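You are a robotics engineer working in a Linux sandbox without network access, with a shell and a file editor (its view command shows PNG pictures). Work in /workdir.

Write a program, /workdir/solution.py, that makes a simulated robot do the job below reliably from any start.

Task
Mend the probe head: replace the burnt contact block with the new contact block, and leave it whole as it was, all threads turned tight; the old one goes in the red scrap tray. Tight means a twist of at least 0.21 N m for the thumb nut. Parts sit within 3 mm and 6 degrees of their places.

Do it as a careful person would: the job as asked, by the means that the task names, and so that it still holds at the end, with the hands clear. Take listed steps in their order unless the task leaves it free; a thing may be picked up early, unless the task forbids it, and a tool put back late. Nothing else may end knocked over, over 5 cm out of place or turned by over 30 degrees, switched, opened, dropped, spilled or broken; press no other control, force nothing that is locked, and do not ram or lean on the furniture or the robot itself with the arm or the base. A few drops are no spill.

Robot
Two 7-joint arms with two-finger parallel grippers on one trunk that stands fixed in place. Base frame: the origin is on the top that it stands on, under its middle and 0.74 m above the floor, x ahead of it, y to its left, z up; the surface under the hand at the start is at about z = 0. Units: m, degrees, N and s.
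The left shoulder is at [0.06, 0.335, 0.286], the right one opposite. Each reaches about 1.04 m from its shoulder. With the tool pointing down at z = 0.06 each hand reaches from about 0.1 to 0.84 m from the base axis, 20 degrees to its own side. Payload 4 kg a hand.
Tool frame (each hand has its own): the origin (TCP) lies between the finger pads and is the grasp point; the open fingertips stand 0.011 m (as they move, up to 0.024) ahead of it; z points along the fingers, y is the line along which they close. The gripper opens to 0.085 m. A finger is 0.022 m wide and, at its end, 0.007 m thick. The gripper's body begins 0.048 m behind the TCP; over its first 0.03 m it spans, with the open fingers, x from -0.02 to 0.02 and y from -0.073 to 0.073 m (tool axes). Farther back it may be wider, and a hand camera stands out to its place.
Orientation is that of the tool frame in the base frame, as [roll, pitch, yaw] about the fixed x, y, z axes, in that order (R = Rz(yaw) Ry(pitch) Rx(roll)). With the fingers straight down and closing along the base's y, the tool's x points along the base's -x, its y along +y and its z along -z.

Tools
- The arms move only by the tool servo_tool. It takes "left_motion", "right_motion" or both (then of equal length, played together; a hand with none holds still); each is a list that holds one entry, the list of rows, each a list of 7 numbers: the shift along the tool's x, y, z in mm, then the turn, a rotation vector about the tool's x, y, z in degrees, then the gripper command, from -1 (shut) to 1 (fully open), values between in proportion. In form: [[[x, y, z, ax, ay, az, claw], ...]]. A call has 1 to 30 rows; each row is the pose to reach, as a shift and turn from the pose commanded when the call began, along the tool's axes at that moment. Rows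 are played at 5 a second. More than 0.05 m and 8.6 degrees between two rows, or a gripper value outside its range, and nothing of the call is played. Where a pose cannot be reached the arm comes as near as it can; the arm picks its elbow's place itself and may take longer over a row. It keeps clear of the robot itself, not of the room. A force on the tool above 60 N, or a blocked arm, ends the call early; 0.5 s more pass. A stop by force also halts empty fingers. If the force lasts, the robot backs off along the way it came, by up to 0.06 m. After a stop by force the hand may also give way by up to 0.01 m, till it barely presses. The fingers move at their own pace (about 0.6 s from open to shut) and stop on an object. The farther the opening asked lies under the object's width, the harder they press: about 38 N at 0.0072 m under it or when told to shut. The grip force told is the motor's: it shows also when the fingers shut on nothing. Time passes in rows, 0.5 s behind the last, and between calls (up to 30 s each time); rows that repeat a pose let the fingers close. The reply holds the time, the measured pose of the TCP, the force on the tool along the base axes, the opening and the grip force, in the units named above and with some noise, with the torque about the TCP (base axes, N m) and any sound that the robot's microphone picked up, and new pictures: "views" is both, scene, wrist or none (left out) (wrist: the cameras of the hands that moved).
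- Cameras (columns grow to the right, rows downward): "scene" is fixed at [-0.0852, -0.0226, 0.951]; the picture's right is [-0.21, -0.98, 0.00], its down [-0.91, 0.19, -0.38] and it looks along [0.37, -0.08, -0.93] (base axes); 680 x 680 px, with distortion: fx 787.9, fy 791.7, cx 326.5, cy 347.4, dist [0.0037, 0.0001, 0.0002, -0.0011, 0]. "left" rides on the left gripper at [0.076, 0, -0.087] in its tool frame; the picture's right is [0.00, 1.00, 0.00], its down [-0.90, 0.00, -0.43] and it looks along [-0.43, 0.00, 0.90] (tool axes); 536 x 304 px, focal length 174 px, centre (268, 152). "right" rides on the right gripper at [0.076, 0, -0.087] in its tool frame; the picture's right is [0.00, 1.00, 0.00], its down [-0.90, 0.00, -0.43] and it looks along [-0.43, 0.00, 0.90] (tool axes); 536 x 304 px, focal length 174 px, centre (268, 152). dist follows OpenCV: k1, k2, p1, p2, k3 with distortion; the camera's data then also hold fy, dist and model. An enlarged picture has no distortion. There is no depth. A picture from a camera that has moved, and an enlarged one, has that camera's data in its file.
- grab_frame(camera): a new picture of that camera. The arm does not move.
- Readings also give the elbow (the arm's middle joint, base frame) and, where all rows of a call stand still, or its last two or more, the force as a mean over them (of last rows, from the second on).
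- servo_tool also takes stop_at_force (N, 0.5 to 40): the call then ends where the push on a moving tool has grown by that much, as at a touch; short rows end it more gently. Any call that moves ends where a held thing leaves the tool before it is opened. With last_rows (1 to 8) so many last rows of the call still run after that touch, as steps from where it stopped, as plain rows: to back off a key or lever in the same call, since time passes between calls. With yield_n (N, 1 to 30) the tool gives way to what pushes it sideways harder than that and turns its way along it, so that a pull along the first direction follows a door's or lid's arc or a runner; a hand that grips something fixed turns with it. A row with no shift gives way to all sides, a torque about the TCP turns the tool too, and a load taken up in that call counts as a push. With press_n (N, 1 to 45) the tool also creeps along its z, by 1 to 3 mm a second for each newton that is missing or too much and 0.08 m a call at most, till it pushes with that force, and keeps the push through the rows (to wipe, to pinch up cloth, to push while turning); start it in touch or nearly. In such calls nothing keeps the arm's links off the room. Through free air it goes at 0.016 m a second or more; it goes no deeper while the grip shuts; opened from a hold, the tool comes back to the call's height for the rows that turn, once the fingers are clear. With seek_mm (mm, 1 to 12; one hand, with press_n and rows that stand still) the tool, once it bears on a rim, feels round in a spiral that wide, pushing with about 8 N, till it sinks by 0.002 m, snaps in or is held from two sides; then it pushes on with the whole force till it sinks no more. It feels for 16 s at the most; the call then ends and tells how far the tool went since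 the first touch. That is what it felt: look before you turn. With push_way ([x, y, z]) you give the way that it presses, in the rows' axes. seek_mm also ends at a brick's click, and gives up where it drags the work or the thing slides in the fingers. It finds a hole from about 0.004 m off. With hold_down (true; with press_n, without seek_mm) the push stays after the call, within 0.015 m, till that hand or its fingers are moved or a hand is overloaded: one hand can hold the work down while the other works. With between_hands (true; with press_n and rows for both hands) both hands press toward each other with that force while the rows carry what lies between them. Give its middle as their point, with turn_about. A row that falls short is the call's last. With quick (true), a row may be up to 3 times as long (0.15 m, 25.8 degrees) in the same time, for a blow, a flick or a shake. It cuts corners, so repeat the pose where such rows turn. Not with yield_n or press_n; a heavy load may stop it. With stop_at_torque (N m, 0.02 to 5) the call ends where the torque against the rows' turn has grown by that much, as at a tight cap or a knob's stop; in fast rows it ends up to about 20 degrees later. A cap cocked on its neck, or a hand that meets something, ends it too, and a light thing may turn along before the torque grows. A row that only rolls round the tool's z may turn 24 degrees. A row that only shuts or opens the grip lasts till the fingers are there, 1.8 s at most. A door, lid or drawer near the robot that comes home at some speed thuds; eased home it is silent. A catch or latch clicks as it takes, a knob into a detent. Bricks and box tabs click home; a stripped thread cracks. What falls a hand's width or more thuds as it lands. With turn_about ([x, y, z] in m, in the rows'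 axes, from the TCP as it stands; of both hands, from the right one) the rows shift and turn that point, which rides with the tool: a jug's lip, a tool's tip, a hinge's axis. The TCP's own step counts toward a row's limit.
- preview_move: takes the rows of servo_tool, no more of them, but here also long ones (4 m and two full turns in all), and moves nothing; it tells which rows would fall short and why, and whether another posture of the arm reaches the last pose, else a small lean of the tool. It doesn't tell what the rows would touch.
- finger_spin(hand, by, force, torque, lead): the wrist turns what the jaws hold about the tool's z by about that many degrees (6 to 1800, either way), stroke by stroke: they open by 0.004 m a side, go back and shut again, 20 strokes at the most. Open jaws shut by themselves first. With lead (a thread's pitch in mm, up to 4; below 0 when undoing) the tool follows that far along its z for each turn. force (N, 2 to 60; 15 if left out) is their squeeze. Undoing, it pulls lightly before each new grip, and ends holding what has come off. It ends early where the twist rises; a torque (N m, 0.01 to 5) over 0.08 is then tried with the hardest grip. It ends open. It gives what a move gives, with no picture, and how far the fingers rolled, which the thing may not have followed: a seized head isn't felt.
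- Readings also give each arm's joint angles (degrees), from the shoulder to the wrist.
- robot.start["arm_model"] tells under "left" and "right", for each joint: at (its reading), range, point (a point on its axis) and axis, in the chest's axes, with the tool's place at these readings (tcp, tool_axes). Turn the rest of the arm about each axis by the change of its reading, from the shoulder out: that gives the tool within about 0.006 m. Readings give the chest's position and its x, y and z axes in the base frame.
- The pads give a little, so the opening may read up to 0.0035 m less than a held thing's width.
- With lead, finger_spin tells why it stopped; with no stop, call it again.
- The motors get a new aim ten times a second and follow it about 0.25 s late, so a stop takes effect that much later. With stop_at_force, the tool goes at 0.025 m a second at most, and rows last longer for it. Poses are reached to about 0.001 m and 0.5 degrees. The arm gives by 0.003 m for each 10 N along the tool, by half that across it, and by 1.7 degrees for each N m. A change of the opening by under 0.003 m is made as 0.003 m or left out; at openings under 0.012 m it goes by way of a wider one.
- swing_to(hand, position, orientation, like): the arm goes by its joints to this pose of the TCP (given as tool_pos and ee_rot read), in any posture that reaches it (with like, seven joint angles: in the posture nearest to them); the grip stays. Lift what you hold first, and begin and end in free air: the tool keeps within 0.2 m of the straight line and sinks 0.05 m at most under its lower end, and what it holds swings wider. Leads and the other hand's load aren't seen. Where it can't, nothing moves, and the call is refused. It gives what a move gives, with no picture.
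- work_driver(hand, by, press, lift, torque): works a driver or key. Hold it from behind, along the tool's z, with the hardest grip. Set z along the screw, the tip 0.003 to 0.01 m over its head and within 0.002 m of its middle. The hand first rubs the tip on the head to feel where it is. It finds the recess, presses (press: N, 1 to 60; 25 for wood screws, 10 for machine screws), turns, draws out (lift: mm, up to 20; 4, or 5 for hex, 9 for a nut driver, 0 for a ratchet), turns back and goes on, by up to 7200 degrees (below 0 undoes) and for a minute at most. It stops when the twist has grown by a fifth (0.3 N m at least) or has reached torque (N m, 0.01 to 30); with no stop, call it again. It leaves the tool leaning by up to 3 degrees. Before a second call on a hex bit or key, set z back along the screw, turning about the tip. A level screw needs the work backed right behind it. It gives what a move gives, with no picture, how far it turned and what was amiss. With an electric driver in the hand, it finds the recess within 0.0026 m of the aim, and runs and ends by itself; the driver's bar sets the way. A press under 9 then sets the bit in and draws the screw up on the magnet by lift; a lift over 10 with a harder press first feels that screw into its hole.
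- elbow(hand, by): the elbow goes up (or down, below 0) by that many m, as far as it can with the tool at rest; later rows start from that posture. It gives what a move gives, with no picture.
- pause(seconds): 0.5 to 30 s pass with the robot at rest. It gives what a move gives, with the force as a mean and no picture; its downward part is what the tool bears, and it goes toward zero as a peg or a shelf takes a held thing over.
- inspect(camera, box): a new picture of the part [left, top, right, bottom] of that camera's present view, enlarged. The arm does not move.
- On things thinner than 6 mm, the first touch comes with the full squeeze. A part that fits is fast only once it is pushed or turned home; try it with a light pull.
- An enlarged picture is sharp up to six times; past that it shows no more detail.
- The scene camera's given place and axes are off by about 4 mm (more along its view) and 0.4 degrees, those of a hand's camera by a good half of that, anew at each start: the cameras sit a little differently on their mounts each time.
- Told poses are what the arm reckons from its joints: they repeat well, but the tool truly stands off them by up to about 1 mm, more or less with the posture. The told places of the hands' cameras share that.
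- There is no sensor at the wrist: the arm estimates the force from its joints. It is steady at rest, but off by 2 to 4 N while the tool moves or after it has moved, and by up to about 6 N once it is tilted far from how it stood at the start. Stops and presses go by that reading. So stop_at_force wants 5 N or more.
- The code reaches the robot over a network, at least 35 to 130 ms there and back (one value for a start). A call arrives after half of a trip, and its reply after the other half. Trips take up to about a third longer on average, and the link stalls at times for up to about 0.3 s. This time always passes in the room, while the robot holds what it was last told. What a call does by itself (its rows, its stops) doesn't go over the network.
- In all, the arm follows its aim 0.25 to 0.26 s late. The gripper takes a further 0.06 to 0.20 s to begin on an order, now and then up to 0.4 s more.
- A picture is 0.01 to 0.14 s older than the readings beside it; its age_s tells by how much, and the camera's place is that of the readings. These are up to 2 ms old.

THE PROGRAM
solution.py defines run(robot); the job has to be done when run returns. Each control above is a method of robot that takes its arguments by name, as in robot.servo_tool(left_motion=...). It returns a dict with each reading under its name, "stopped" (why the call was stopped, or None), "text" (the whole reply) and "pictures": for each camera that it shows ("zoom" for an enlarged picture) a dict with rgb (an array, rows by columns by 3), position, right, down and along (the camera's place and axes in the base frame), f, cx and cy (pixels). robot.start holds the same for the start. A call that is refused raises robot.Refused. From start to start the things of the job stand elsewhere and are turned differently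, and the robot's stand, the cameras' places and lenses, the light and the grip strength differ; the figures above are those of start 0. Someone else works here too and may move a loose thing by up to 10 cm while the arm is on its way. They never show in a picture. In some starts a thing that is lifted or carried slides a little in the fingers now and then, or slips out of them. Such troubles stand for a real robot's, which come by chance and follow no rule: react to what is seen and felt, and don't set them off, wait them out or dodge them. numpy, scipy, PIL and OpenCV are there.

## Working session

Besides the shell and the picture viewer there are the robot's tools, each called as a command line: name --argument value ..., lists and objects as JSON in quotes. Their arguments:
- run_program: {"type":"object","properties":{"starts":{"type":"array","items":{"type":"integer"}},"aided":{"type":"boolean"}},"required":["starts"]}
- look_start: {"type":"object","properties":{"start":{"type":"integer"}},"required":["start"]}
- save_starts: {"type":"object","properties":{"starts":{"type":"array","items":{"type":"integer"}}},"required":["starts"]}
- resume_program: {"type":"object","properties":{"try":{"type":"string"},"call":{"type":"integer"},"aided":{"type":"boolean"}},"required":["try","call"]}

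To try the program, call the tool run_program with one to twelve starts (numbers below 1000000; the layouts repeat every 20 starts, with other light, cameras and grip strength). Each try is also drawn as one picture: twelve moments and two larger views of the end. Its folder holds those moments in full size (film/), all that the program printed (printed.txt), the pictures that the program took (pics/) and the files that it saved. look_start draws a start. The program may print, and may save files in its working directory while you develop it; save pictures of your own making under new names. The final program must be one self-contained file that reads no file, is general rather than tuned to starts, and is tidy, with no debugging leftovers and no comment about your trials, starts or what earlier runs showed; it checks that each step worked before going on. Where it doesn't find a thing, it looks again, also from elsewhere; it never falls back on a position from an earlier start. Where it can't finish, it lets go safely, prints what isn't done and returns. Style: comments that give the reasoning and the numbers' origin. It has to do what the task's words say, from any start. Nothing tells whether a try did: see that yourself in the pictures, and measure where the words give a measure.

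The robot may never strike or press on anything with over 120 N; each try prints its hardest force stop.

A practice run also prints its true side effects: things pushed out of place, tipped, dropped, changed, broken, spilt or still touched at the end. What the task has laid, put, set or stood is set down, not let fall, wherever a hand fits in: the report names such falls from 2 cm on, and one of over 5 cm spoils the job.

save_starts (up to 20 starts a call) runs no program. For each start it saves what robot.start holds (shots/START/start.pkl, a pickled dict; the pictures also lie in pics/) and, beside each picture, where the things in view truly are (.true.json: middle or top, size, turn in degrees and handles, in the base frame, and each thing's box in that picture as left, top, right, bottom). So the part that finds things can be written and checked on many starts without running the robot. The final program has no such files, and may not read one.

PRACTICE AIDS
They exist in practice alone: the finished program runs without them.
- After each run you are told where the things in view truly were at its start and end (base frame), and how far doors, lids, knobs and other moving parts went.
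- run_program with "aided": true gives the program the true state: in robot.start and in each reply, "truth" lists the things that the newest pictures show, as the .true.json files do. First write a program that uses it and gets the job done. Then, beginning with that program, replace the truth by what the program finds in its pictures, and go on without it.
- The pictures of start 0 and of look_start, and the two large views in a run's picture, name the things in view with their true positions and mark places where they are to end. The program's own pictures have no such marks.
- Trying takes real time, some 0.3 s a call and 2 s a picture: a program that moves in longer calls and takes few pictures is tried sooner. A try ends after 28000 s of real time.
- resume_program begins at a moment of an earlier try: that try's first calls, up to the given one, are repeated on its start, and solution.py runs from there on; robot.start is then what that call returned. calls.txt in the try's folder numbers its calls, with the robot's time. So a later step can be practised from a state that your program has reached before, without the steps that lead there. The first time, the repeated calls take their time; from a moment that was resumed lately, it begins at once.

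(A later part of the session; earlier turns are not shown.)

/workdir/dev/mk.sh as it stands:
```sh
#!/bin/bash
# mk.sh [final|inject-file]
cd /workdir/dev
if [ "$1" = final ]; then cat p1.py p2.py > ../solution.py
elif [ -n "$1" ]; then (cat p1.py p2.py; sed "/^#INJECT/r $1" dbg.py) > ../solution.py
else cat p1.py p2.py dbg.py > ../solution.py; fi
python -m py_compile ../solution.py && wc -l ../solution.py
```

```bash
cd /workdir && sed -n 420,900p dev/p2.py
```

```text
        The tool can lay a part down at tilts from -30 (the camera nears the mat) to 60
        (the wrist does).  So picking at one tilt and laying at another turns the part
        by up to 90 degrees; lean is what it then still lacks to stand upright.  From
        15 degrees it settles by itself, from 90 it takes another turn.
        """
        for (turn, width, middle, lowest, reluctance), side in product(part.shape.grips, (90, -90)):
            straight = level(np.multiply(middle, MM), turn + side) @ pose(turn=(0, 180, 0))
            slope = abs((part.pose @ straight)[2, 1])
            for lean, tilt in product((0, 15, -15, 90, -90, 180), range(-30, 61, 15)):
                pitched = straight @ pose(turn=(0, lean + tilt, 0))
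                slant = 180 - tilt_of(part.pose @ pitched)
                if slope > 0.6 or slant > 63:
                    continue
                # The tips pass the middle of the gripped faces by depth, off centre by aside.
                for depth, aside in product((8.5, 5.5, 2.5), (0, 6, -6)):
                    tips = pitched @ pose((aside * MM, 0, depth * MM))
                    pad = apply(tips, np.vstack([rect(22, 0, 0), rect(22, 0, -30)]))
                    hold = inv(tips @ pose((0, 0, -fingertip(width * MM) * MM)))
                    laid = down((0, 0, 0), 0, tilt) @ hold
                    square = lean == tilt == aside == 0 and reluctance < 100
                    # For a full hold on the thin plate, the tips may stand 3 mm under it.
                    under = part.shape.foot(laid) - apply(laid, pad)[:, 2].min()
                    if pad[:, 2].min() < lowest * MM or under > 0.003 * square:
                        continue
                    T = part.pose @ inv(hold)
                    misses = sum(apart(T, old) < 0.015 and abs(T[:3, 1] @ old[:3, 1]) > 0.9
                                 for old in self.missed)
                    cost = (reluctance + 60 * (not square) + 2 * abs(lean) + 0.3 * abs(tilt)
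                            + 0.5 * slant + 50 * slope - 5 * depth + abs(aside) + 40 * misses
                            + 0.1 * abs(self.hand.twist(T)))
                    yield cost, Grasp(hold, width * MM, tilt, square)

    def plan_pick(self, part):
        """(grasp, tool pose above it, tool pose at it, opening) for the best feasible grasp."""
        boxes = self.obstacles(but=part)
        options = [(cost + extra, grasp, grasp.width + spare) for cost, grasp in self.grasps(part)
                   for spare, extra in ((0.018, 0), (0.008, 20))]
        for _, grasp, gap in sorted(options, key=lambda option: option[0]):
            T = part.pose @ inv(grasp.hold)
            back = UP - T[2, 1] * T[:3, 1]  # upward, but along the pads
            above = shifted(T, back * max(0.035, 0.1 - T[2, 3]) / back[2])
            if self.room(boxes, T, grasp.width) > -0.0005 and self.feasible(above, T, gap, boxes, 0):
                return grasp, above, T, gap
        raise OutOfReach(f"the {self.hand.side} hand cannot get at the {part.name}")

    def close_on(self, part, T, width):
        """Go down to T by feel, shut the jaws and check what they hold."""
        touched = self.hand.play([T], 0.005, stop_at_force=TOUCH + 2)
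        if apart(self.hand.pose, T) > 0.005:
            self.missed.append(T)
            raise Trouble(f"the fingers did not get down to the {part.name}")
        if touched:
            self.hand.play([shifted(self.hand.aim, 0.0015 * UP)])  # a low ledge: grip just above
        self.held = part
        self.hand.jaws(0)
        if abs(self.hand.gap - width) > 0.0045:  # the pads give by up to 0.0035
            self.missed.append(T)
            self.hand.jaws(max(self.hand.gap, width) + 0.008)
            raise Trouble(f"the jaws missed the {part.name}")

    def pick(self, part):
        grasp, above, T, gap = self.plan_pick(part)
        self.hand.jaws(gap)
        self.travel(above)
        if not self.still_there(part):
            raise Trouble(f"the {part.name} has been moved")
        self.close_on(part, T, grasp.width)
        self.grasp = grasp

    def carried(self, part, T):
        """The tool pose over T at which the held part clears everything on the mat."""
        return shifted(T, (CLEAR - part.shape.foot(T @ self.grasp.hold)) * UP)

    def holding(self):
        return self.grasp is not None and self.hand.gap > 0.004

    def check_hold(self, part):
        if abs(self.hand.gap - self.grasp.width) > 0.0045:
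            raise Trouble(f"the {part.name} has slipped")

    def lift(self, part):
        self.hand.go(self.carried(part, self.hand.aim), step=0.008)
        self.check_hold(part)

    def touch_down(self, part, T):
        """Lower the held part till it bears on something; how far above T that is."""
        touched = self.hand.play([shifted(T, -0.008 * UP)], 0.002, stop_at_force=TOUCH)
        self.check_hold(part)
        if not touched and self.hand.lift < TOUCH:
            raise Trouble(f"there is nothing under the {part.name}")
        return self.hand.pose[2, 3] - T[2, 3]

    def let_go(self, part):
        part.pose, part.fell = self.hand.pose @ self.grasp.hold, False
        self.grasp = None
        self.hand.jaws(self.hand.gap + 0.012)
        self.hand.rise(0.1)

    def set_down(self, part, T):
        """From above T, set the held part on what is there; it may have slid by 0.015 m."""
        self.hand.play([shifted(T, 0.018 * UP)], 0.005, stop_at_force=TOUCH)
        if self.touch_down(part, T) > 0.015:
            raise Trouble(f"something lies where the {part.name} was to go")
        self.let_go(part)

    def lay_down(self, part):
        """Lay the held part on the nearest roomy patch of bare mat, as upright as it goes."""
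        views, cells = (self.hand.look(), self.scene.whole()), self.bench.cells
        bare = np.any([view.shows(view.mask("mat"), cells) for view in views], axis=0)
        free = ndimage.distance_transform_edt(ndimage.binary_closing(bare)) * Bench.CELL
        for near in self.parts:  # the fingers will need room round the other parts too
            if near is not part and near.pose is not None:
                free = np.minimum(free, clearance([box(near.pose, near.shape.corners, 0.02)], cells))
        tilt, boxes = self.grasp.tilt, self.obstacles(but=part)
        # A tilted hand needs more mat, and reaches best when it lies across the arm.
        need = part.shape.radius + (0.025 if self.grasp.square else 0.07)
        twists = (0, 60, -60) if self.grasp.square else (90, -90, 0)
        beyond_other = abs(norm(cells[..., :2] - self.other.shoulder[:2], axis=-1) - 0.48) - 0.17
        cost = (norm(cells[..., :2] - self.hand.pose[:2, 3], axis=-1) + 30 * (need - free).clip(0)
                + 10 * self.crowding(cells) + 3 * beyond_other.clip(0))
        for _ in range(12):
            spot = cells.reshape(-1, 3)[cost.argmin()]
            for twist in twists:
                T = self.hand.down(spot, twist, tilt)
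                laid = T @ self.grasp.hold
                T = shifted(T, spot - (*laid[:2, 3], part.shape.foot(laid)))
                if self.feasible(self.carried(part, T), T, self.hand.gap + 0.012, boxes, -MM):
                    self.travel(self.carried(part, T))
                    self.set_down(part, T)
                    return
            cost[norm(cells - spot, axis=-1) < 0.04] = np.inf
        raise Trouble(f"there is no room to lay the {part.name} down")

    def free_hand(self):
        """Lay down what is still carried, or note about where it fell; open and draw back."""
        part = self.held
        for _ in range(3):
            if self.holding():
                self.grasp = self.grasp._replace(width=self.hand.gap)
                try:
                    self.lift(part)
                    self.lay_down(part)
                except self.troubles as trouble:
                    print(f"  {trouble}")
        if self.holding():  # no better place was found: straight down, by touch
            self.hand.play([shifted(self.hand.aim, -self.hand.aim[2, 3] * UP)], 0.003,
                           stop_at_force=TOUCH)
            self.let_go(part)
        if self.grasp is not None:
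            part.pose, part.fell = level((*self.hand.pose[:2, 3], 0.02)), True
            self.grasp = None
        if self.hand.claw == -1:
            self.hand.jaws(self.hand.gap + 0.012)
        self.hand.rise(0.1)


# ---------------------------------------------------------------- the job

NUT_GRASP = Grasp(pose((0, 0, 0.018), (180, 0, 0)), 0.027, 0, True)  # pads on the whole disc
LEAD = MM / 360     # the studs' thread: 1 mm a turn


class Job(Handler):
    def __init__(self, robot):
        super().__init__(robot)

        def strain(arm):
            # An arm works best 0.48 m out.  The head has to lie within 0.14 of that, whereas
            # the other arm can help with the tray and the new block.
            off = [0 if part.pose is None else abs(norm(part.pose[:2, 3] - arm.shoulder[:2]) - 0.48)
                   for part in (self.plate, self.new, self.tray)]
            return max(off[0], 0.14), max(off[0] + 0.08, *off[1:])

        self.other, self.hand = sorted((self.hand, self.other), key=strain)
        self.main = self.other

    def steps(self):
        first, second = self.nuts
        return [("find the probe head", self.find_head),
                ("find the new block", lambda: self.find(self.new)),
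                ("take off the first thumb nut", lambda: self.lay_aside(first)),
                ("take off the second thumb nut", lambda: self.lay_aside(second)),
                ("take off the clamp plate", lambda: self.lay_aside(self.plate)),
                ("put the burnt block in the tray", self.scrap),
                ("fit the new block", lambda: self.mount(self.new)),
                ("fit the clamp plate", lambda: self.mount(self.plate)),
                ("screw on the first thumb nut", lambda: self.mount(first)),
                ("screw on the second thumb nut", lambda: self.mount(second)),
                ("turn both nuts tight", self.tighten),
                ("check the result", self.check)]

    # -------- the head

    def find_head(self):
        """The head is the blue plate with two nuts on it, at the studs' distance and height."""
        for arm in (self.hand, self.other):
            arm.rise(HIGH)
        self.use(self.main)
        for guess in self.guesses(self.plate):
            guess = level((*guess[:2, 3], NUT_HOME), bearing(guess[:, 0]))
            a, b = (self.identify(nut, guess @ pose((x, 0, 0)))
                    for nut, x in zip(self.nuts, (-STUD, STUD)))
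            if a is not None and b is not None and abs(apart(a, b) - 2 * STUD) < 0.006:
                self.place_head(level((a + b)[:3, 3] * [0.5, 0.5, 0], bearing((b - a)[:, 3])))
                self.calibrate()
                return
        raise Trouble("the probe head is nowhere to be seen")

    def place_head(self, head):
        self.head = head
        homes = [(-STUD, NUT_HOME), (STUD, NUT_HOME), (0, PLATE_HOME), (0, BLOCK_HOME)]
        for part, (x, z) in zip(self.parts, homes):
            part.pose = part.home = head @ pose((x, 0, z))
        self.new.home = self.burnt.home

    def calibrate(self):
        """Tell the head's place from the camera's mounting error, which turns with the wrist."""
        seen = []
        for x, z, twist in ((0, 0.2, 0), (0, 0.11, 120), (STUD, 0.1, 60), (-STUD, 0.1, 20),
                            (STUD, 0.1, -20), (-STUD, 0.1, -60), (0, 0.11, -120)):
            self.travel(self.hand.down(apply(self.head, (x, 0, z)), twist) @ pose((-0.015, 0, 0)))
            for nut in self.nuts:
                sighting = self.close_up(nut, nut.home, 0.02)
                agreement, T = fit([sighting], [nut.home, nut.home @ level((0, 0, 0), 15)],
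                                   (10, 10, 10, 0.1, 0.1, 30))
                if agreement > 0.75:  # the middle of its top face is what a view fixes best
                    top = (0, 0, NUT.half[2])
                    seen.append((sighting.view.pose, apply(inv(self.head) @ nut.home, top),
                                 apply(inv(sighting.view.pose) @ T, top)))
        if len(seen) < 6:
            raise Trouble("the nuts do not show clearly enough to measure the head")

        def head(x):
            return self.head @ level((x[0] * MM, x[1] * MM, 0), x[2])

        def misfit(x):  # a view tells the direction about three times as well as the distance
            rows = []
            for camera, point, found in seen:
                due = apply(inv(camera @ nudge(x[3:])) @ head(x), point)
                rows += [*(due[:2] - found[:2] * due[2] / found[2]), 0.3 * (due[2] - found[2])]
            return np.array(rows) / MM

        x = solve(misfit, (10, 10, 10, 3, 3, 3, 0.4, 0.4, 0.4), (5, 1.5, 0.5))
        if np.median(abs(misfit(x))) > 0.5:
            raise Trouble("the views of the head do not agree")
        self.hand.camera.error = nudge(x[3:])
        self.place_head(head(x))

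    # -------- the threads

    def grip_nut(self, nut, twist):
        """Wind the open hand back, see how high the nut stands on its stud, and grip it."""
        def at_nut():
            return self.hand.down(np.r_[nut.home[:2, 3], nut.pose[2, 3] + 0.018], twist)

        self.hand.jaws(0.04)
        if apart(self.hand.pose, at_nut()) > 0.015:
            self.travel(shifted(at_nut(), 0.03 * UP))
        else:
            self.hand.go(at_nut())
        rough = level((*nut.home[:2, 3], nut.pose[2, 3]))
        nut.pose = self.measure(nut, rough, (0.5, 0.5, 5, 0.3, 0.3, 30))
        self.close_on(nut, at_nut(), NUT_GRASP.width)

    def turn_nut(self, nut, by, **stops):
        """Turn the gripped nut about its stud, following the thread; above 0 undoes it."""
        start = inv(nut.home) @ self.hand.aim
        angles = np.linspace(0, by, int(np.ceil(abs(by) / 8.3)) + 1)[1:]
        return self.hand.play([nut.home @ level((0, 0, a * LEAD), a) @ start for a in angles],
                              **stops)

    def comes_away(self):
        """Try a pull of 3 mm: on a nut that holds, the arm gives instead, with 10 N."""
        before, aim = self.hand.pose[2, 3], self.hand.aim
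        self.hand.play([shifted(aim, (before + 0.003 - aim[2, 3]) * UP)], 0.0015)
        if self.hand.pose[2, 3] - before > 0.002 and self.hand.lift > -4:
            return True
        self.hand.play([aim])
        return False

    def unscrew(self, nut):
        for _ in range(18):  # the thread is 6.5 turns long: ten strokes
            self.grip_nut(nut, -STROKE / 2)
            self.turn_nut(nut, STROKE)
            if nut.pose[2, 3] > NUT_ON_TIP - 0.003 and self.comes_away():
                self.grasp = NUT_GRASP
                return
        raise Trouble(f"the {nut.name} does not come off")

    def screw_on(self, nut):
        """Start the held nut on its thread, and run it down till the last turn or so."""
        for _ in range(3):
            self.seat(nut, 0.004, 0.0025, STROKE / 2)
            self.turn_nut(nut, -STROKE, stop_at_torque=0.4)
            self.check_hold(nut)
            if not self.comes_away():
                break
            self.lift(nut)
        else:
            raise Trouble(f"the {nut.name} does not take the thread")
        nut.pose, self.grasp = self.hand.pose @ self.grasp.hold, None
        for _ in range(12):
            self.grip_nut(nut, STROKE / 2)
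            self.turn_nut(nut, -STROKE, stop_at_torque=0.4)
            if nut.pose[2, 3] - STROKE * LEAD < NUT_HOME + 0.0013:
                self.free_hand()
                return
        raise Trouble(f"the {nut.name} does not run down")

    def try_twist(self, nut):
        """Turn the nut on in short steps, for a stroke at most; True if it was tight already.

        At about 0.5 N m, over twice the twist asked, the nut's corners force the jaws
        apart.  That shows surely in the opening, whereas the told torque wanders by 0.1.
        """
        self.grip_nut(nut, STROKE / 2)
        gaps, torques = [self.hand.gap], [self.hand.torque]
        for _ in range(STROKE // 8):
            self.turn_nut(nut, -8)
            gaps.append(self.hand.gap)
            torques.append(self.hand.torque)
            if gaps[-1] - min(gaps) > 0.001 and np.ptp(torques) > 0.3:
                break
        self.free_hand()
        return len(gaps) <= 9  # the jaws meet a corner within 60 degrees

    def tighten(self):
        """Tighten the nuts by turns, since each eases the other, till neither goes on."""
        firm = 0
        for nut in self.nuts[::-1] * 10:
            try:
                firm = firm + 1 if self.try_twist(nut) else 0
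            except self.troubles as trouble:
                print(f"  {trouble}")
                self.free_hand()
                firm = 0
            if firm == 2:
                return
        raise Trouble("the nuts do not come tight")

    # -------- moving the parts

    def seat(self, part, lead_in, tolerance, twist=0):
        """Lower the held part onto its place, which it meets lead_in before it is home.

        The part is measured in the fingers on the way down, as it may have slid.  If
        it bears on a rim all the same, a millimetre to each side is tried.
        """
        home = part.home if part.shape is not NUT else level((*part.home[:2, 3], NUT_ON_TIP))

        def tool(aside=(0, 0)):
            alike = [home @ level((*aside, 0), yaw) @ inv(self.grasp.hold)
                     for yaw in range(0, 360, part.shape.period)]
            return min(alike, key=lambda T: abs(self.hand.twist(T) - twist))

        def measure_hold():
            T = self.measure(part, self.hand.pose @ self.grasp.hold, (1.5, 1.5, 5, 1.5, 1.5, 10))
            self.grasp = self.grasp._replace(hold=inv(self.hand.pose) @ T)
            if tilt_of(self.grasp.hold) < 165:
                raise Trouble(f"the {part.name} sits askew in the fingers")

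        self.travel(self.carried(part, tool()))
        measure_hold()
        for aside in MM * np.array([(0, 0), (0, 0), (1, 0), (-1, 0), (0, 1), (0, -1)]):
            self.hand.go(shifted(tool(aside), (lead_in + 0.008) * UP), step=0.01)
            measure_hold()
            self.hand.go(shifted(tool(aside), (lead_in + 0.004) * UP))
            if self.touch_down(part, tool(aside)) < tolerance:
                return
        raise Trouble(f"the {part.name} does not go home")

    def move(self, part, arrived, deliver, any_hand=True):
        """Look, pick and deliver until the part is seen to have arrived."""
        arm, self.missed = self.main, []
        for _ in range(12):
            try:
                self.free_hand()
                self.use(arm)
                self.hand.jaws(WIDE)
                self.locate(part)
                if arrived():
                    return
                if part.shape is NUT and norm((part.pose - part.home)[:2, 3]) < 0.003:
                    self.unscrew(part)
                else:
                    self.pick(part)
                self.lift(part)
                if self.grasp.square and (any_hand or self.hand is self.main):
                    deliver()
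                else:
                    self.lay_down(part)
                    arm = self.main
            except self.troubles as trouble:
                print(f"  {trouble}")
                if isinstance(trouble, OutOfReach):
                    arm = self.other
        raise Trouble(f"twelve attempts at the {part.name} have failed")

    def find(self, part):
        self.move(part, lambda: True, None)

    def in_tray(self, part):
        return self.tray.pose is not None and (
            abs(inv(self.tray.pose) @ part.pose)[:3, 3] < (0.062, 0.047, 0.018)).all()

    def lay_aside(self, part):
        def arrived():
            return tilt_of(part.pose) < 1 and part.shape.foot(part.pose) < MM

        self.move(part, arrived, lambda: self.lay_down(part))

    def scrap(self):
        block, tray = self.burnt, self.tray

        def place():
            boxes, gap = self.obstacles(but=block), self.grasp.width + 0.012
            for tilt, x, y, twist in product((0, 10, -10), (0, 0.025, -0.025), (0, 0.012, -0.012),
                                             (0, 45, -45, 90)):
                spot = np.r_[apply(tray.pose, (x, y, 0))[:2], 0.004]  # the tray's floor
                T = self.hand.down(spot, twist, tilt)
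                T = shifted(T, (spot[2] - block.shape.foot(T @ self.grasp.hold)) * UP)
                if self.feasible(self.carried(block, T), T, gap, boxes, 0.005):
                    return T
            raise OutOfReach(f"the {self.hand.side} hand cannot reach into the tray")

        def deliver():
            for _ in range(3):
                T = place()
                self.travel(self.carried(block, T))
                if self.still_there(tray):
                    return self.set_down(block, T)
                self.locate(tray)
            raise Trouble("the tray does not stay in its place")

        self.find(tray)
        self.move(block, lambda: self.in_tray(block) and not block.fell, deliver)

    def mount(self, part):
        def arrived():  # inside the 3 mm and 6 degrees allowed, even before it is clamped
            off = inv(part.home) @ part.pose
            askew = 0 if part.shape is NUT else abs(wrap(bearing(off[:, 0]), 180))
            return (norm(off[:2, 3]) < 0.002 and abs(off[2, 3]) < 0.0028
                    and max(tilt_of(off), askew) < 4)

        def deliver():
            if part.shape is NUT:
                return self.screw_on(part)
            # The plate meets the block's pins 21 mm up, the block its guides 4 mm up.
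            self.seat(part, *((0.021, 0.006) if part is self.plate else (0.005, 0.003)))
            return self.let_go(part)

        self.move(part, arrived, deliver, any_hand=False)

    def check(self):
        """Tight nuts stand as low as at first only if block and plate lie home under them."""
        for nut in self.nuts:
            self.find(nut)
            if apart(nut.pose, nut.home) > 0.002:
                raise Trouble(f"the {nut.name} is not home")
        self.scrap()

    def withdraw(self):
        try:
            self.free_hand()
            self.hand.rise(0.15)
        except self.troubles as trouble:
            print(f"The {self.hand.side} hand could not draw clear: {trouble}")


def run(robot):
    job, steps = None, [("look at the bench", None)]
    try:
        job = Job(robot)
        steps = job.steps()
        while steps:
            steps[0][1]()
            print(f"Done: {steps.pop(0)[0]}")
    except (Trouble, robot.Refused) as trouble:
        print(f"Stopped: {trouble}.  Not done: {'; '.join(name for name, _ in steps)}.")
    if job is not None:
        job.withdraw()
```

```bash
cd /workdir && cat dev/p1.py
```

```text
"""Mend the probe head: swap its burnt contact block for the new one.

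One arm does the work while the other waits out of the way.  The nuts and the
clamp plate are laid on free mat, the burnt block is set in the tray, and the
head is built up again.  Every move of a part is the same loop: look, pick,
carry, set down by touch, look again.  So a part that was moved, slid in the
fingers or fell is simply found anew and, if need be, stood upright first.

Poses are 4 x 4 matrices in the base frame, in m and degrees.  Sizes of things
are in mm and were measured by laying these models over enlarged pictures.
"""
import re
from collections import namedtuple
from itertools import product

import cv2
import numpy as np
from numpy.linalg import inv, norm
from scipy import ndimage
from scipy.spatial.transform import Rotation

MM = 0.001
UP = np.array([0.0, 0.0, 1.0])


class Trouble(Exception):
    """A step did not work out: the caller looks and tries again, or gives up."""


# ---------------------------------------------------------------- geometry

def wrap(angle, period=360.0):
    return (angle + period / 2) % period - period / 2


def pose(shift=(0, 0, 0), turn=(0, 0, 0)):
    """The pose with this origin and this rotation vector."""
    T = np.eye(4)
    T[:3, :3] = cv2.Rodrigues(np.radians(np.array(turn, float)))[0]
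    T[:3, 3] = shift
    return T


def level(point, yaw=0.0):
    return pose(point, (0, 0, yaw))


def nudge(x):
    """A small motion from six numbers of like size: mm, then degrees."""
    return pose(x[:3] * MM, x[3:6])


def shifted(T, by):
    return pose(by) @ T


def apply(T, points):
    return np.asarray(points, float) @ T[:3, :3].T + T[:3, 3]


def bearing(vector):
    return np.degrees(np.arctan2(vector[1], vector[0]))


def tilt_of(T):
    return np.degrees(np.arccos(np.clip(T[2, 2], -1, 1)))


def turn_of(T):
    return Rotation.from_matrix(T[:3, :3]).as_rotvec(degrees=True)


def apart(A, B):
    return norm(A[:3, 3] - B[:3, 3])


def rect(length, width, z, y=0.0):
    """The corners of a level rectangle given in mm."""
    signs = ((1, 1), (-1, 1), (-1, -1), (1, -1))
    return np.array([[i * length / 2, y + j * width / 2, z] for i, j in signs]) * MM


def ring(diameter, z, x=0.0):
    """The corners of a level twelve-sided ring given in mm."""
    angle = np.radians(np.arange(0, 360, 30))
    return np.c_[x + diameter / 2 * np.cos(angle), diameter / 2 * np.sin(angle), [z] * 12] * MM


def rounded(length, width, radius, z):
    """Corners whose hull is a level rectangle with rounded corners, given in mm."""
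    middles = rect(length - 2 * radius, width - 2 * radius, z)
    return np.vstack([ring(2 * radius, 0) + middle for middle in middles])


def outside(corners, points):
    """How far 2-D points lie outside the convex hull of the corners (inside: below 0)."""
    hull = corners[cv2.convexHull(corners.astype(np.float32), returnPoints=False)[:, 0]]
    edge = np.vstack([hull[1:], hull[:1]]) - hull
    normal = edge[:, ::-1] * [1, -1] / (np.hypot(*edge.T)[:, None] + 1e-12)
    return (normal @ np.atleast_2d(points).T - (normal * hull).sum(1)[:, None]).max(0)


def box(T, corners, margin=0.0):
    """An obstacle: the box around these corners, which are given in the frame T."""
    low, high = corners.min(0), corners.max(0)
    return inv(T @ pose((low + high) / 2)), (high - low) / 2 + margin


def clearance(boxes, points):
    """Each point's distance from the nearest box (inside one: below 0)."""
    beyond = np.array([abs(apply(into, points)) - half for into, half in boxes])
    return (norm(beyond.clip(0), axis=-1) + beyond.max(-1).clip(None, 0)).min(0)


def solve(misfit, spread, scales):
    """Robust Gauss-Newton from zero.

    Misfits well beyond the present scale count as outliers; the scales shrink
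    as the fit closes in.  spread is how far each unknown is expected to go: a
    weak pull back to zero settles whatever the data leave open.
    """
    x = np.zeros(len(spread))
    for scale in scales:
        pull = (2 * scale / np.array(spread, float)) ** 2
        for _ in range(8):
            r = misfit(x)
            J = np.array([(misfit(x + d) - r) / 0.01 for d in 0.01 * np.eye(len(x))])
            weight = 1 / (1 + (r / scale) ** 2) ** 2
            step = np.linalg.solve((J * weight) @ J.T + np.diag(pull), J @ (weight * r) + pull * x)
            x -= step
            if abs(step).max() < 0.05 * scale:
                break
    return x


# ---------------------------------------------------------------- the things

class Shape:
    """A kind of thing, about the middle of its bounding box.

    solids: convex pieces that together give its outline.
    rims:   level outlines that show as edges on the upper (z > 0) or lower side.
    rests:  turns from upright in which it can lie on a table, or lean on something.
    period: the turn about z after which it looks the same.
    grips:  (bearing of the closing line, width, middle of the gripped faces,
            lowest z for a finger, reluctance), in degrees and mm.
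    """

    def __init__(self, colour, solids, rims=(), rests=(), period=180, grips=()):
        self.colour, self.rims, self.period, self.grips = colour, rims, period, grips
        self.solids = [np.vstack(solid) for solid in solids]
        self.rests = [(0, 0, 0), *rests]
        self.corners = np.vstack(self.solids)
        self.half = abs(self.corners).max(0)
        self.radius = norm(self.corners, axis=1).max()

    def foot(self, T):
        return apply(T, self.corners)[:, 2].min()


def contact_block(colour):
    """A flange 48 x 28 x 12 under a chamfered tower 36 x 16 x 16; the pins are left out.

    Tipped over, it lies on the flange's side (90 degrees) or on flange and tower (110).
    """
    return Shape(
        colour,
        solids=[[rect(48, 28, -16.5), rect(48, 28, -4.5)],
                [rect(36, 16, -10), rect(36, 16, 10), rect(33, 13, 11.5)]],
        rims=[(rect(48, 28, -4.5), 1), (rect(36, 16, -4.5), 1), (rect(36, 16, 10), 1),
              (rect(33, 13, 11.5), 1), (rect(48, 28, -16.5), -1)],
        rests=[turn for a in (30, 60, 90, 110, 145) for turn in ((a, 0, 0), (0, a, 0))]
        + [(180, 0, 0)],
        grips=[(90, 16, (0, 0, 4), -3.5, 0), (0, 36, (0, 0, 4), -3.5, 25),
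               (90, 28, (0, 0, -10.5), -99, 100), (0, 48, (0, 0, -10.5), -99, 100)])


NEW_BLOCK, BURNT_BLOCK = contact_block("cream"), contact_block("brown")
# A twelve-sided disc 28 x 11 on a collar 14 x 5.  Tipped onto both, it leans by 38 degrees.
NUT = Shape(
    "brass",
    solids=[[ring(28.1, 8), ring(28.1, -3)], [ring(14, 0), ring(14, -8)]],
    rims=[(ring(28.1, 8), 1), (ring(6.7, 8), 1),
          (ring(28.1, -3), -1), (ring(14, -8), -1), (ring(6.7, -8), -1)],
    rests=[(a, 0, 0) for a in (20, 38, 70, 90, 110, 142, 180)], period=30,
    grips=[(turn, 27, (0, 0, 2.5), -99, 0) for turn in range(0, 180, 15)])
# A chamfered bar 128 x 40 x 6 with a window for the block's tower and a hole for each stud.
PLATE = Shape(
    "blue",
    solids=[[rect(128, 40, 2.5), rect(128, 40, -2.5), rect(127, 39, 3), rect(127, 39, -3)]],
    rims=[(rect(127, 39, 3), 1)] + [(rim, 1) for z in (3, -3) for rim in
                                    (rect(37, 17.5, z), ring(7.5, z, 48), ring(7.5, z, -48))],
    rests=[(25, 0, 0), (50, 0, 0), (0, 25, 0)],
    grips=[(90, 40, (x, 0, 0), -99, 2 * abs(x)) for x in (0, 25, -25, 50, -50)])
TRAY = Shape("red", solids=[[rounded(139, 109, 11, 15), rounded(128, 98, 11, -15)]],
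             rims=[(rounded(134.5, 104.5, 9, 15), 1)])

STUD = 0.048        # the studs stand this far to either side of the head's middle
NUT_HOME = 0.050    # heights of the parts' middles on the head
NUT_ON_TIP = 0.056
PLATE_HOME = 0.039
BLOCK_HOME = 0.041  # its sprung contacts hold it 1 mm up until it is clamped
# The leaflet is a card 420 wide that leans back from its foot, the x axis of its frame.
LEAFLET = np.vstack([rect(420, 0, 0), rect(420, 0, 265, y=153), rect(420, 0, 0, y=193)])


# ---------------------------------------------------------------- seeing

# Colours as rules on a = ln(R/G) and b = ln(B/G), both 0 for white, and on the
# brightness g as a multiple of the mat's.  The limits lie between the measured
# values: mat (-0.47, -0.24), blue (-0.5, 0.47), red (1.2, -0.1), the head's orange
# board (0.45, -0.4), brass (0.2, -1.0), cream (0.03, -0.19), paper (0.02, -0.07),
# brown (0.16, -0.13).  Brass mirrors the room, but always takes the blue out of it.
MAT = (-0.47, -0.24)
COLOURS = {
    "mat": lambda a, b, g: (a < -0.27) & (b < -0.05) & (b > -0.42),
    "blue": lambda a, b, g: (a < -0.1) & (b > 0.15),
    "red": lambda a, b, g: (a > 0.45) & (b > -0.35 * a),
    "brass": lambda a, b, g: b < np.where(g > 2, -0.35, -0.45) - np.maximum(a, -0.4 * a),
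    "cream": lambda a, b, g: (abs(a - 0.02) < 0.13) & (b < -0.11) & (b > -0.42) & (g > 0.6),
    "brown": lambda a, b, g: (a > 0.07) & (a < 0.45) & (b < 0) & (b > -0.4) & (g < 0.85),
}


def chroma(rgb):
    smooth = cv2.GaussianBlur(np.float32(rgb), (0, 0), 0.8) + 4  # the 4 calms the grain in black
    red, green, blue = cv2.split(smooth)
    return np.log(red / green), np.log(blue / green), green


class Camera:
    """A camera's colour cast, read off the green mat, and the error of its told place."""

    def __init__(self, robot, name):
        self.robot, self.name = robot, name
        self.error = np.eye(4)
        picture = robot.start["pictures"][name]
        a, b, g = chroma(picture["rgb"])
        mat = COLOURS["mat"](a, b, g)
        if not mat.any():
            raise Trouble(f"the {name} camera does not see the bench")
        self.cast = np.median(a[mat]) - MAT[0], np.median(b[mat]) - MAT[1], np.median(g[mat])
        self.first = View(picture, self)

    def whole(self):
        return View(self.robot.grab_frame(camera=self.name)["pictures"][self.name], self)

    def enlarged(self, pixels):
        """The part of the view that holds these pixels, enlarged six times at most."""
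        size = self.first.size
        low, high = np.clip(pixels.min(0), 0, size), np.clip(pixels.max(0), 0, size)
        half = size / 2 * np.clip(((high - low) / size).max(), 1 / 6, 1)
        middle = np.clip((low + high) / 2, half, size - half)
        box = [int(round(edge)) for edge in (*(middle - half), *(middle + half))]
        return View(self.robot.inspect(camera=self.name, box=box)["pictures"]["zoom"], self)


class View:
    """One picture with its pinhole camera.  Distortion is under a pixel and is ignored."""

    def __init__(self, picture, camera):
        self.rgb = np.asarray(picture["rgb"])
        self.size = np.array(self.rgb.shape[1::-1])
        told = np.eye(4)
        told[:3] = np.transpose([picture[key] for key in ("right", "down", "along", "position")])
        self.pose = told @ camera.error
        self.focal = np.array([picture["f"], picture.get("fy", picture["f"])])
        self.centre = np.array([picture["cx"], picture["cy"]]) - 0.5
        a, b, g = chroma(self.rgb)
        self.chroma = a - camera.cast[0], b - camera.cast[1], g / camera.cast[2]
        self.hidden = np.zeros(a.shape, bool)

    def pixels(self, local):
        return local[..., :2] / np.maximum(local[..., 2:], 0.005) * self.focal + self.centre

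    def project(self, points):
        return self.pixels(apply(inv(self.pose), points))

    def rays(self, pixels):
        flat = (np.atleast_2d(pixels) - self.centre) / self.focal
        return np.c_[flat, np.ones(len(flat))] @ self.pose[:3, :3].T

    def onto(self, pixels, z):
        """Where the rays through these pixels meet the height z."""
        rays = self.rays(pixels)
        return self.pose[:3, 3] + rays * (z - self.pose[2, 3]) / np.minimum(rays[:, 2:], -0.01)

    def per_mm(self, point):
        return self.focal[0] * MM / max(apply(inv(self.pose), point)[2], 0.02)

    def cover(self, solids):
        """The pixels that these convex solids cover."""
        mask = np.zeros(self.hidden.shape, np.uint8)
        for solid in solids:
            cv2.fillConvexPoly(mask, cv2.convexHull(np.int32(np.round(self.project(solid)))), 1)
        return mask > 0

    def mask(self, colour):
        return COLOURS[colour](*self.chroma) & ~self.hidden

    def shows(self, mask, points):
        """For each point, whether it falls on this mask."""
        u, v = np.moveaxis(np.int32(np.clip(np.round(self.project(points)), -1, self.size)), -1, 0)
        return np.pad(mask, 1)[v + 1, u + 1]

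    def blobs(self, shape, z=0.02):
        """(likeness, rough pose at height z) of each patch of about the shape's colour and size."""
        mask = cv2.morphologyEx(np.uint8(self.mask(shape.colour)), cv2.MORPH_OPEN, np.ones((3, 3)))
        count, labels = cv2.connectedComponents(cv2.dilate(mask, np.ones((3, 3))))
        mat = self.mask("mat")
        for label in range(1, count):
            patch = np.uint8(labels == label)
            points = self.onto(np.argwhere(patch & mask)[:, ::-1], z)
            middle, sides, yaw = cv2.minAreaRect(np.float32(points[:, :2]))
            # Seen aslant, partly hidden or tipped over, a thing may look twice or half its size.
            unlike = abs(np.log((np.sort(sides) + MM) / (2 * shape.half[1::-1]))).max()
            if unlike < 0.9:
                T = level((*middle, z), yaw + 90 * (sides[1] > sides[0]))
                around = self.cover([apply(T, ring(2 * shape.radius / MM + 90, 0))])
                yield mat[around].sum() / max(around.sum(), 1) - unlike / 2, T


class Sighting:
    """What one view shows of a shape near a rough pose: its patch and its sharp edges."""

    def __init__(self, view, shape, rough, slack):
        self.view, self.shape = view, shape
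        scale = view.per_mm(rough[:3, 3])
        core = view.cover([apply(rough, shape.corners)])
        near = cv2.distanceTransform(np.uint8(~core), cv2.DIST_L2, 3) < slack / MM * scale
        mask = cv2.morphologyEx(np.uint8(view.mask(shape.colour) & near), cv2.MORPH_OPEN,
                                np.ones((5, 5)))
        count, labels = cv2.connectedComponents(mask)
        share = np.bincount(labels[core], minlength=count) * (np.arange(count) > 0)
        self.patch = ndimage.binary_fill_holes((share > max(0.15 * share.max(), 20))[labels])
        points = self.sharp_edges(cv2.dilate(np.uint8(self.patch), np.ones((7, 7))) > 0)
        depth = cv2.distanceTransform(np.uint8(self.patch), cv2.DIST_L2, 3)
        on_outline = depth[tuple(np.int32(np.round(points)).T[::-1])] < 3
        # 200 points of each kind are plenty and keep the fits quick.
        self.outline, inner = (p[::len(p) // 200 + 1] for p in (points[on_outline],
                                                                 points[~on_outline]))
        self.edges = np.vstack([self.outline, inner])

    def sharp_edges(self, region):
        """Edge points in the region, to a fraction of a pixel.  Soft shadows give none."""
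        rgb = np.float32(self.view.rgb)
        down, right = np.gradient(cv2.GaussianBlur(rgb, (0, 0), 1.2), axis=(0, 1))
        slope = np.hypot(right, down)
        least = max(1.5, 3 * np.median(slope))  # the median slope is the camera's grain
        found = cv2.Canny(np.int16(64 * right), np.int16(64 * down), 64 * least, 128 * least,
                          L2gradient=True)
        usable = cv2.erode(np.uint8(~self.view.hidden), np.ones((7, 7)), borderValue=0)
        v, u = np.nonzero(found * usable * region)
        if not len(u):
            return np.zeros((0, 2))
        at = v, u, slope[v, u].argmax(1)
        normal = np.c_[right[at], down[at]] / slope[at][:, None]
        line = np.c_[u, v][:, None] + np.arange(-2, 2.1, 0.25)[:, None] * normal[:, None]
        # The lens blurs light, not grey values: undo the gamma, or bright things look larger.
        light = cv2.GaussianBlur(rgb ** 2.2, (0, 0), 0.8)
        profile = cv2.remap(light, np.float32(line), None, cv2.INTER_CUBIC)
        rise = ndimage.gaussian_filter1d(norm(np.gradient(profile, axis=1), axis=2), 2, axis=1)
        return line[np.arange(len(u)), rise.argmax(1)]

    def misfit(self, T, fine):
        """Distances (mm) of the outline points, or of all edge points, from the shape at T."""
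        view, points = self.view, self.edges if fine else self.outline
        local = inv(view.pose) @ T
        best = np.min([outside(view.pixels(apply(local, solid)), points)
                       for solid in self.shape.solids], axis=0)
        eye = inv(local)[2, 3]
        for rim, side in self.shape.rims if fine else ():
            if (eye - rim[0, 2]) * side > 0:
                distance = outside(view.pixels(apply(local, rim)), points)
                best = np.where(abs(distance) < abs(best), distance, best)
        return best * local[2, 3] / view.focal[0] / MM

    def agreement(self, T):
        """0 to 1: half for the overlap of patch and shape, half for edges within 0.4 mm."""
        model = self.view.cover([apply(T, s) for s in self.shape.solids]) & ~self.view.hidden
        overlap = (model & self.patch).sum() / max((model | self.patch).sum(), 1)
        return (overlap + np.mean(abs(self.misfit(T, True)) < 0.4)) / 2


def fit(sightings, starts, spread):
    """(agreement, pose) of the best fit: the outline from each start, then all edges."""
    if min(len(s.outline) for s in sightings) < 20:
        return 0.0, starts[0]

    # The rays of two views miss each other by up to 0.5 mm, as the arm is not quite where
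    # it is told to be.  A seventh unknown takes that up; otherwise it passes for a tilt.
    across = np.cross(*((sightings[k].view.pose - starts[0])[:3, 3] for k in (0, -1)))
    across *= MM / (norm(across) + 1e-12)

    def improve(T, fine, scales):
        def seen(x):
            return zip(sightings, (shifted(T @ nudge(x), way * x[6] * across) for way in (1, -1)))

        x = solve(lambda x: np.hstack([s.misfit(at, fine) for s, at in seen(x)]),
                  (*spread, 0.3), scales)
        return np.mean([s.agreement(at) for s, at in seen(x)]), T @ nudge(x)

    rough = sorted((improve(T, False, (5, 1.5)) for T in starts), key=lambda r: -r[0])
    return max((improve(T, True, (1.0, 0.3)) for _, T in rough[:3]), key=lambda r: r[0])


def crossing(sightings):
    """The point nearest to the rays through the middles of the patches."""
    A, b = np.zeros((3, 3)), np.zeros(3)
    for s in sightings:
        ray = s.view.rays(np.argwhere(s.patch).mean(0)[::-1])[0]
        across = np.eye(3) - np.outer(ray, ray) / (ray @ ray)
        A, b = A + across, b + across @ s.view.pose[:3, 3]
    return np.linalg.solve(A, b)


class Bench:
    """Where bare mat was seen, how far the mat goes, and where the leaflet stands."""

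    CELL = 0.005

    def __init__(self, views):
        # The grid covers what the arms can reach ahead of the robot.
        self.cells = np.stack(np.mgrid[-0.2:1.0:self.CELL, -0.9:0.9:self.CELL, 0:1], -1)[:, :, 0]
        masks = [view.mask("mat") for view in views]

        def empty(z):  # a point with mat behind it, in any view, is empty
            seen = [view.shows(mask, self.cells + z * UP) for view, mask in zip(views, masks)]
            return np.any(seen, axis=0)

        labels, count = ndimage.label(ndimage.binary_opening(empty(0), iterations=2))
        if not count:
            raise Trouble("the mat is not in view")
        self.mat = labels == 1 + np.bincount(labels.ravel())[1:].argmax()  # not the next bench's
        self.border = cv2.convexHull(np.float32(self.cells[self.mat][:, :2]))[:, 0].astype(float)
        self.leaflet = self.find_leaflet({z: empty(z) for z in (0.0, 0.08, 0.16, 0.24)})

    def find_leaflet(self, empty):
        """The pose at which the card fills no empty point, with empty points all round it."""
        probes = [((x, -0.012, 0.0), 1) for x in np.linspace(-0.2, 0.2, 9)]
        for z in empty:
            back = 0.012 + z * 153 / 265
            probes += [((x, back, z), -2) for x in np.linspace(-0.198, 0.198, 9)]
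            probes += [((x, back, z), 1.5) for x in (-0.225, 0.225)]
        margin, (rows, columns) = 70, self.mat.shape
        empty = {z: np.pad(cv2.blur(np.float32(e), (3, 3)), margin) for z, e in empty.items()}
        on_bench = outside(self.border, self.cells[..., :2].reshape(-1, 2)) < -0.1
        best = []
        for yaw in range(0, 360, 2):
            turn, score = level((0, 0, 0), yaw), np.zeros(self.mat.shape, np.float32)
            for point, weight in probes:
                i, j = margin + np.int32(np.round(apply(turn, point)[:2] / self.CELL))
                score += weight * empty[point[2]][i:i + rows, j:j + columns]
            k = np.where(on_bench, score.ravel(), -np.inf).argmax()
            best.append((score.flat[k], level(self.cells.reshape(-1, 3)[k], yaw)))
        return max(best, key=lambda entry: entry[0])[1]

    def candidates(self, views, shape):
        """Rough poses at which the views may show the shape, likeliest first."""
        found = []
        for view in views:
            printed = view.cover([apply(self.leaflet, LEAFLET)])  # it shows the same parts
            found += [(likeness, T) for likeness, T in view.blobs(shape)
                      if not view.shows(printed, T[:3, 3]) and outside(self.border, T[:2, 3])[0] < 0]
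        return [T for _, T in sorted(found, key=lambda entry: -entry[0])]
```

```bash
cd /workdir && cat dev/dbg.py dev/inj.py && ls && ls -d */ tries/* 2>/dev/null | tail -40
```

```text
# ================================================================ DEV ONLY
import time as _time, traceback as _tb, pickle as _pk, builtins as _bi
np.set_printoptions(precision=1, suppress=True, linewidth=200)
_LOG = open('log.txt', 'w'); _G = dict(clock=0, truth=None, t0=_time.time(), n=0, job=None); _IMS = []; _FITS = []
def log(*a):
    _LOG.write('%6.1f ' % _G['clock'] + ' '.join(('%.4g' % x) if isinstance(x, float) else str(x) for x in a) + '\n'); _LOG.flush()
def print(*a):
    log('>>', *a)
    if not a[0].startswith('Done'): _bi.print('%d' % _G['clock'], *[str(x)[:150] for x in a])
class _Robot:
    def __init__(s, r): s._r = r; s.start = r.start; s.Refused = r.Refused
    def __getattr__(s, k):
        def f(**kw):
            r = getattr(s._r, k)(**kw); _G['n'] += 1
            _G['clock'] = r.get('clock', _G['clock'])
            if _G['job'] and 'left_finger_force' in r: _G['F'] = r[_G['job'].hand.side + '_finger_force']
            if r.get('pictures'): _G['truth'] = r.get('truth')
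            if k == 'preview_move' and 'every row' not in r['text']: log('preview', len(list(kw.values())[0][0]), r['text'][:330])
            if k in ('servo_tool', 'elbow', 'swing_to'):
                e = [l[:200] for l in r['text'].split('\n') if not l.startswith(('left_', 'right_', 'chest', 'clock')) and 'joints allow' not in l]
                if e or k == 'elbow': log(k, e, [r[x + '_joint angles'][2] for x in ('left', 'right')])
            return r
        return f
_NAMES = {NUT: 'thumb nut', PLATE: 'clamp plate', NEW_BLOCK: 'new contact block', BURNT_BLOCK: 'burnt contact block', TRAY: 'red scrap tray'}
def _P(T): return '%s y%.1f t%.1f' % (T[:3, 3] / MM, bearing(T[:, 0]), tilt_of(T))
def _draw(s, T, label):
    im = s.view.rgb.copy(); im[s.view.hidden] = im[s.view.hidden] // 2 + np.uint8([30, 0, 30])
    cv2.drawContours(im, cv2.findContours(np.uint8(s.patch), cv2.RETR_LIST, 1)[0], -1, (0, 255, 255))
    for S in s.shape.solids: cv2.polylines(im, [cv2.convexHull(np.int32(s.view.project(apply(T, S)) * 16))], True, (255, 0, 255), 1, cv2.LINE_AA, 4)
    im = cv2.resize(im, (322, 182), interpolation=cv2.INTER_AREA)
    cv2.putText(im, label, (3, 14), 0, 0.45, (0, 0, 0), 3); cv2.putText(im, label, (3, 14), 0, 0.45, (255, 255, 255), 1)
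    _IMS.append(im)
_fit = fit
def fit(S, starts, spread):
    q, T = _fit(S, starts, spread); sh = S[0].shape; o = ''
    ts = [t for t in _G['truth'] or [] if t['name'] == _NAMES[sh] and 'centre' in t]; t = None
    if ts:
        t = min(ts, key=lambda t: norm(t['centre'] - T[:3, 3]))
        o = 'ERR %s y%.1f t%d' % ((T[:3, 3] - t['centre']) / MM, wrap(bearing(T[:, 0]) - t['yaw'], sh.period), t['tilt'])
    log('fit%d' % len(S), _NAMES[sh][:9], '%.2f' % q, _P(T), o)
    if len(S) > 1: _G['S'] = S
    if (spread[0] > 0.6 or q < 0.65) and (len(S) == 1 or spread[3] < 0.01):
        if len(S) == 1 and spread[3] > 0.2: _draw(S[0], T, '%d fit%d %.2f' % (_G['clock'], len(S), q))
        if spread[3] != 0.1: _FITS.append(dict(clock=_G['clock'], name=_NAMES[sh], q=q, T=T, start=starts[0], truth=t, tool=_G['job'].hand.pose, gap=_G['job'].hand.gap, cast=_G['job'].hand.camera.cast,
            views=[dict(png=cv2.imencode('.png', s.view.rgb)[1].tobytes(), pose=s.view.pose, focal=s.view.focal, centre=s.view.centre, hidden=np.packbits(s.view.hidden), rough=s.rough, slack=s.slack) for s in S]))
    return q, T
_si = Sighting.__init__
def _si2(s, view, shape, rough, slack): _si(s, view, shape, rough, slack); s.rough = rough; s.slack = slack; _G['sighting'] = s
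Sighting.__init__ = _si2
def _hook(cls, name, after):
    old = getattr(cls, name)
    def new(s, *a, **k):
        r = old(s, *a, **k); after(s, r, *a); return r
    setattr(cls, name, new)
_hook(Job, '__init__', lambda s, r, *a: (_G.update(job=s), log('main', s.main.side)))
_hook(Job, 'calibrate', lambda s, r: log('CAL', _P(s.head), s.hand.camera.error[:3, 3] / MM, turn_of(s.hand.camera.error)))
_hook(Job, 'use', lambda s, r, a: (log('parked', s.other.side, _P(s.other.pose), s.other.joints), _G.update(arm=a)) if _G.get('arm') is not a else 0)
_hook(Job, 'plan_pick', lambda s, r, p: log('PICK', p.name, 'w', r[0].width, 'tilt', r[0].tilt, 'sq', r[0].square, _P(r[2]), 'twist %d' % s.hand.twist(r[2]), 'gap', r[3], 'hold', _P(r[0].hold)))
_hook(Job, 'close_on', lambda s, r, p, T, w: log('closed', s.hand.gap, 'F', _G['F'], (s.hand.pose - T)[:3, 3] / MM, 'fz', s.hand.lift))
_hook(Job, 'touch_down', lambda s, r, p, T: log('TOUCH', p.name, (s.hand.pose - T)[:3, 3] / MM, 'fz', s.hand.lift, 'hold', _P(s.grasp.hold)))
_Z = []
_hook(Arm, 'read', lambda s, r, a: _Z.append('%.1f/%.0f' % (s.pose[2, 3] / MM, s.lift)))
_hook(Job, 'comes_away', lambda s, r: log('pull', r, *_Z[-2 if r else -3:]))
_hook(Arm, 'turn_shoulder_round', lambda s, r: log('SWUNG', s.side, _P(s.pose), s.joints))
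_hook(Job, 'still_there', lambda s, r, p: (log('still', p.name, r), _draw(_G['sighting'], p.pose, '%d still %s' % (_G['clock'], r))))
def _ex(s, r, p, g, tw):
    log('EXAM', p.name, tw, '%.2f' % r[0], None if r[1] is None else _P(r[1]))
    if r[1] is not None:
        for k in _G['S']: _draw(k, r[1], '%d exam %.2f' % (_G['clock'], r[0]))
_hook(Job, 'examine', _ex)
_TW = []
_hook(Job, 'turn_nut', lambda s, r, n, by: _TW.append('%d/%d' % (round(s.hand.gap * 1e4), round(s.hand.torque * 100))) if abs(by) < 30 else log('stroke', by, s.hand.gap, 'mz', s.hand.torque, 'fz', s.hand.lift, 'q3', s.hand.joints[2]))
_hook(Job, 'try_twist', lambda s, r, n: (log('TWIST', n.name[:5], r, *_TW), _TW.clear()))
#INJECT
_run = run
def run(robot):
    try: _run(_Robot(robot))
    except Exception: _bi.print(_tb.format_exc()[-900:]); log(_tb.format_exc())
    _bi.print('clock %d calls %d real %d' % (_G['clock'], _G['n'], _time.time() - _G['t0']))
    _pk.dump(_FITS[:70], open('fits.pkl', 'wb'))
    for k in range(0, min(len(_IMS), 216), 36):
        ims = _IMS[k:k + 36]; ims += [ims[0] * 0] * (-len(ims) % 6)
        cv2.imwrite('sheet%d.jpg' % (k // 36), np.vstack([np.hstack(ims[i:i + 6]) for i in range(0, len(ims), 6)])[..., ::-1])
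import random as _rnd
_I = {}
_lift = Job.lift
def _lift2(s, part):
    _lift(s, part)
    if 'rng' not in _I:
        R = _I['rng'] = _rnd.Random(int(s.scene.first.rgb.sum()))
        _I['plan'] = {(R.choice(s.nuts).name, R.choice((1, 2))), ('clamp plate', R.choice((1, 2, 9))), ('burnt block', R.choice((1, 1, 9))), ('new block', 1)}
    R = _I['rng']; _I[part.name] = n = _I.get(part.name, 0) + 1
    if (part.name, n) not in _I['plan']: return
    a = s.hand.pose[:3, 3]
    goal = s.tray.pose if part is s.burnt else part.home
    for _ in range(200):
        p = a + (goal[:3, 3] - a) * R.random() * [1, 1, 0] + [R.gauss(0, .035), R.gauss(0, .035), 0.012]
        if s.crowding(p) < 0.01: break
    else: p = a
    k = R.uniform(0, 6.28); t = R.choice((0, 0, 25, 35)) if part is not s.plate else 0
    T = s.hand.aim.copy(); T[:3, 3] = p; T2 = T @ pose(turn=(t * np.cos(k), t * np.sin(k), 0))
    if s.room(s.obstacles(but=part), T2, 0.06) > 0.01: T = T2
    s.travel(T)
    s.hand.jaws(s.hand.gap + 0.02); s.hand.jaws(0)
    raise Trouble('INJECTED drop of %s tilt %d' % (part.name, 180 - tilt_of(T)))
Job.lift = _lift2
__pycache__
dev
ds
mont.py
pics
runs
shots
solution.py
start0
__pycache__/
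dev/
ds/
pics/
runs/
shots/
start0/
```

```bash
cd /workdir && dev/mk.sh && ls runs | tail -30 && ls runs/021_start40 && ls runs/021_start40/film && cat mont.py
```

```text
1450 ../solution.py
019_start2
019_start4
019_start6
019_start7
019_start8
019_start9
020_start14
020_start18
020_start19
020_start20
020_start22
020_start25
020_start27
020_start28
020_start29
020_start32
020_start37
020_start41
021_start40
021_start43
021_start44
021_start46
021_start48
021_start50
021_start51
021_start52
021_start53
021_start55
021_start56
021_start61
calls.txt
film
film.png
fits.pkl
log.txt
pics
printed.txt
sheet0.jpg
sheet1.jpg
solution.py
00_0s.png
01_46s.png
02_86s.png
03_119s.png
04_170s.png
05_243s.png
06_338s.png
07_482s.png
08_633s.png
09_711s.png
10_827s.png
11_949s.png
import sys
from PIL import Image, ImageDraw
def mont(files,out,cols=3,w=None):
    ims=[Image.open(f).convert('RGB') for f in files]
    if w: ims=[i.resize((w,int(i.height*w/i.width)),Image.LANCZOS) for i in ims]
    W=max(i.width for i in ims);H=max(i.height for i in ims)
    rows=(len(ims)+cols-1)//cols
    m=Image.new('RGB',(W*cols,H*rows))
    d=ImageDraw.Draw(m)
    for k,i in enumerate(ims):
        m.paste(i,((k%cols)*W,(k//cols)*H))
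        d.text(((k%cols)*W+3,(k//cols)*H+3),'/'.join(files[k].split('/')[-3:]),fill=(255,0,255))
    m.save(out)
if __name__=='__main__':
    mont(sys.argv[4:],sys.argv[1],int(sys.argv[2]),int(sys.argv[3]) or None)
```

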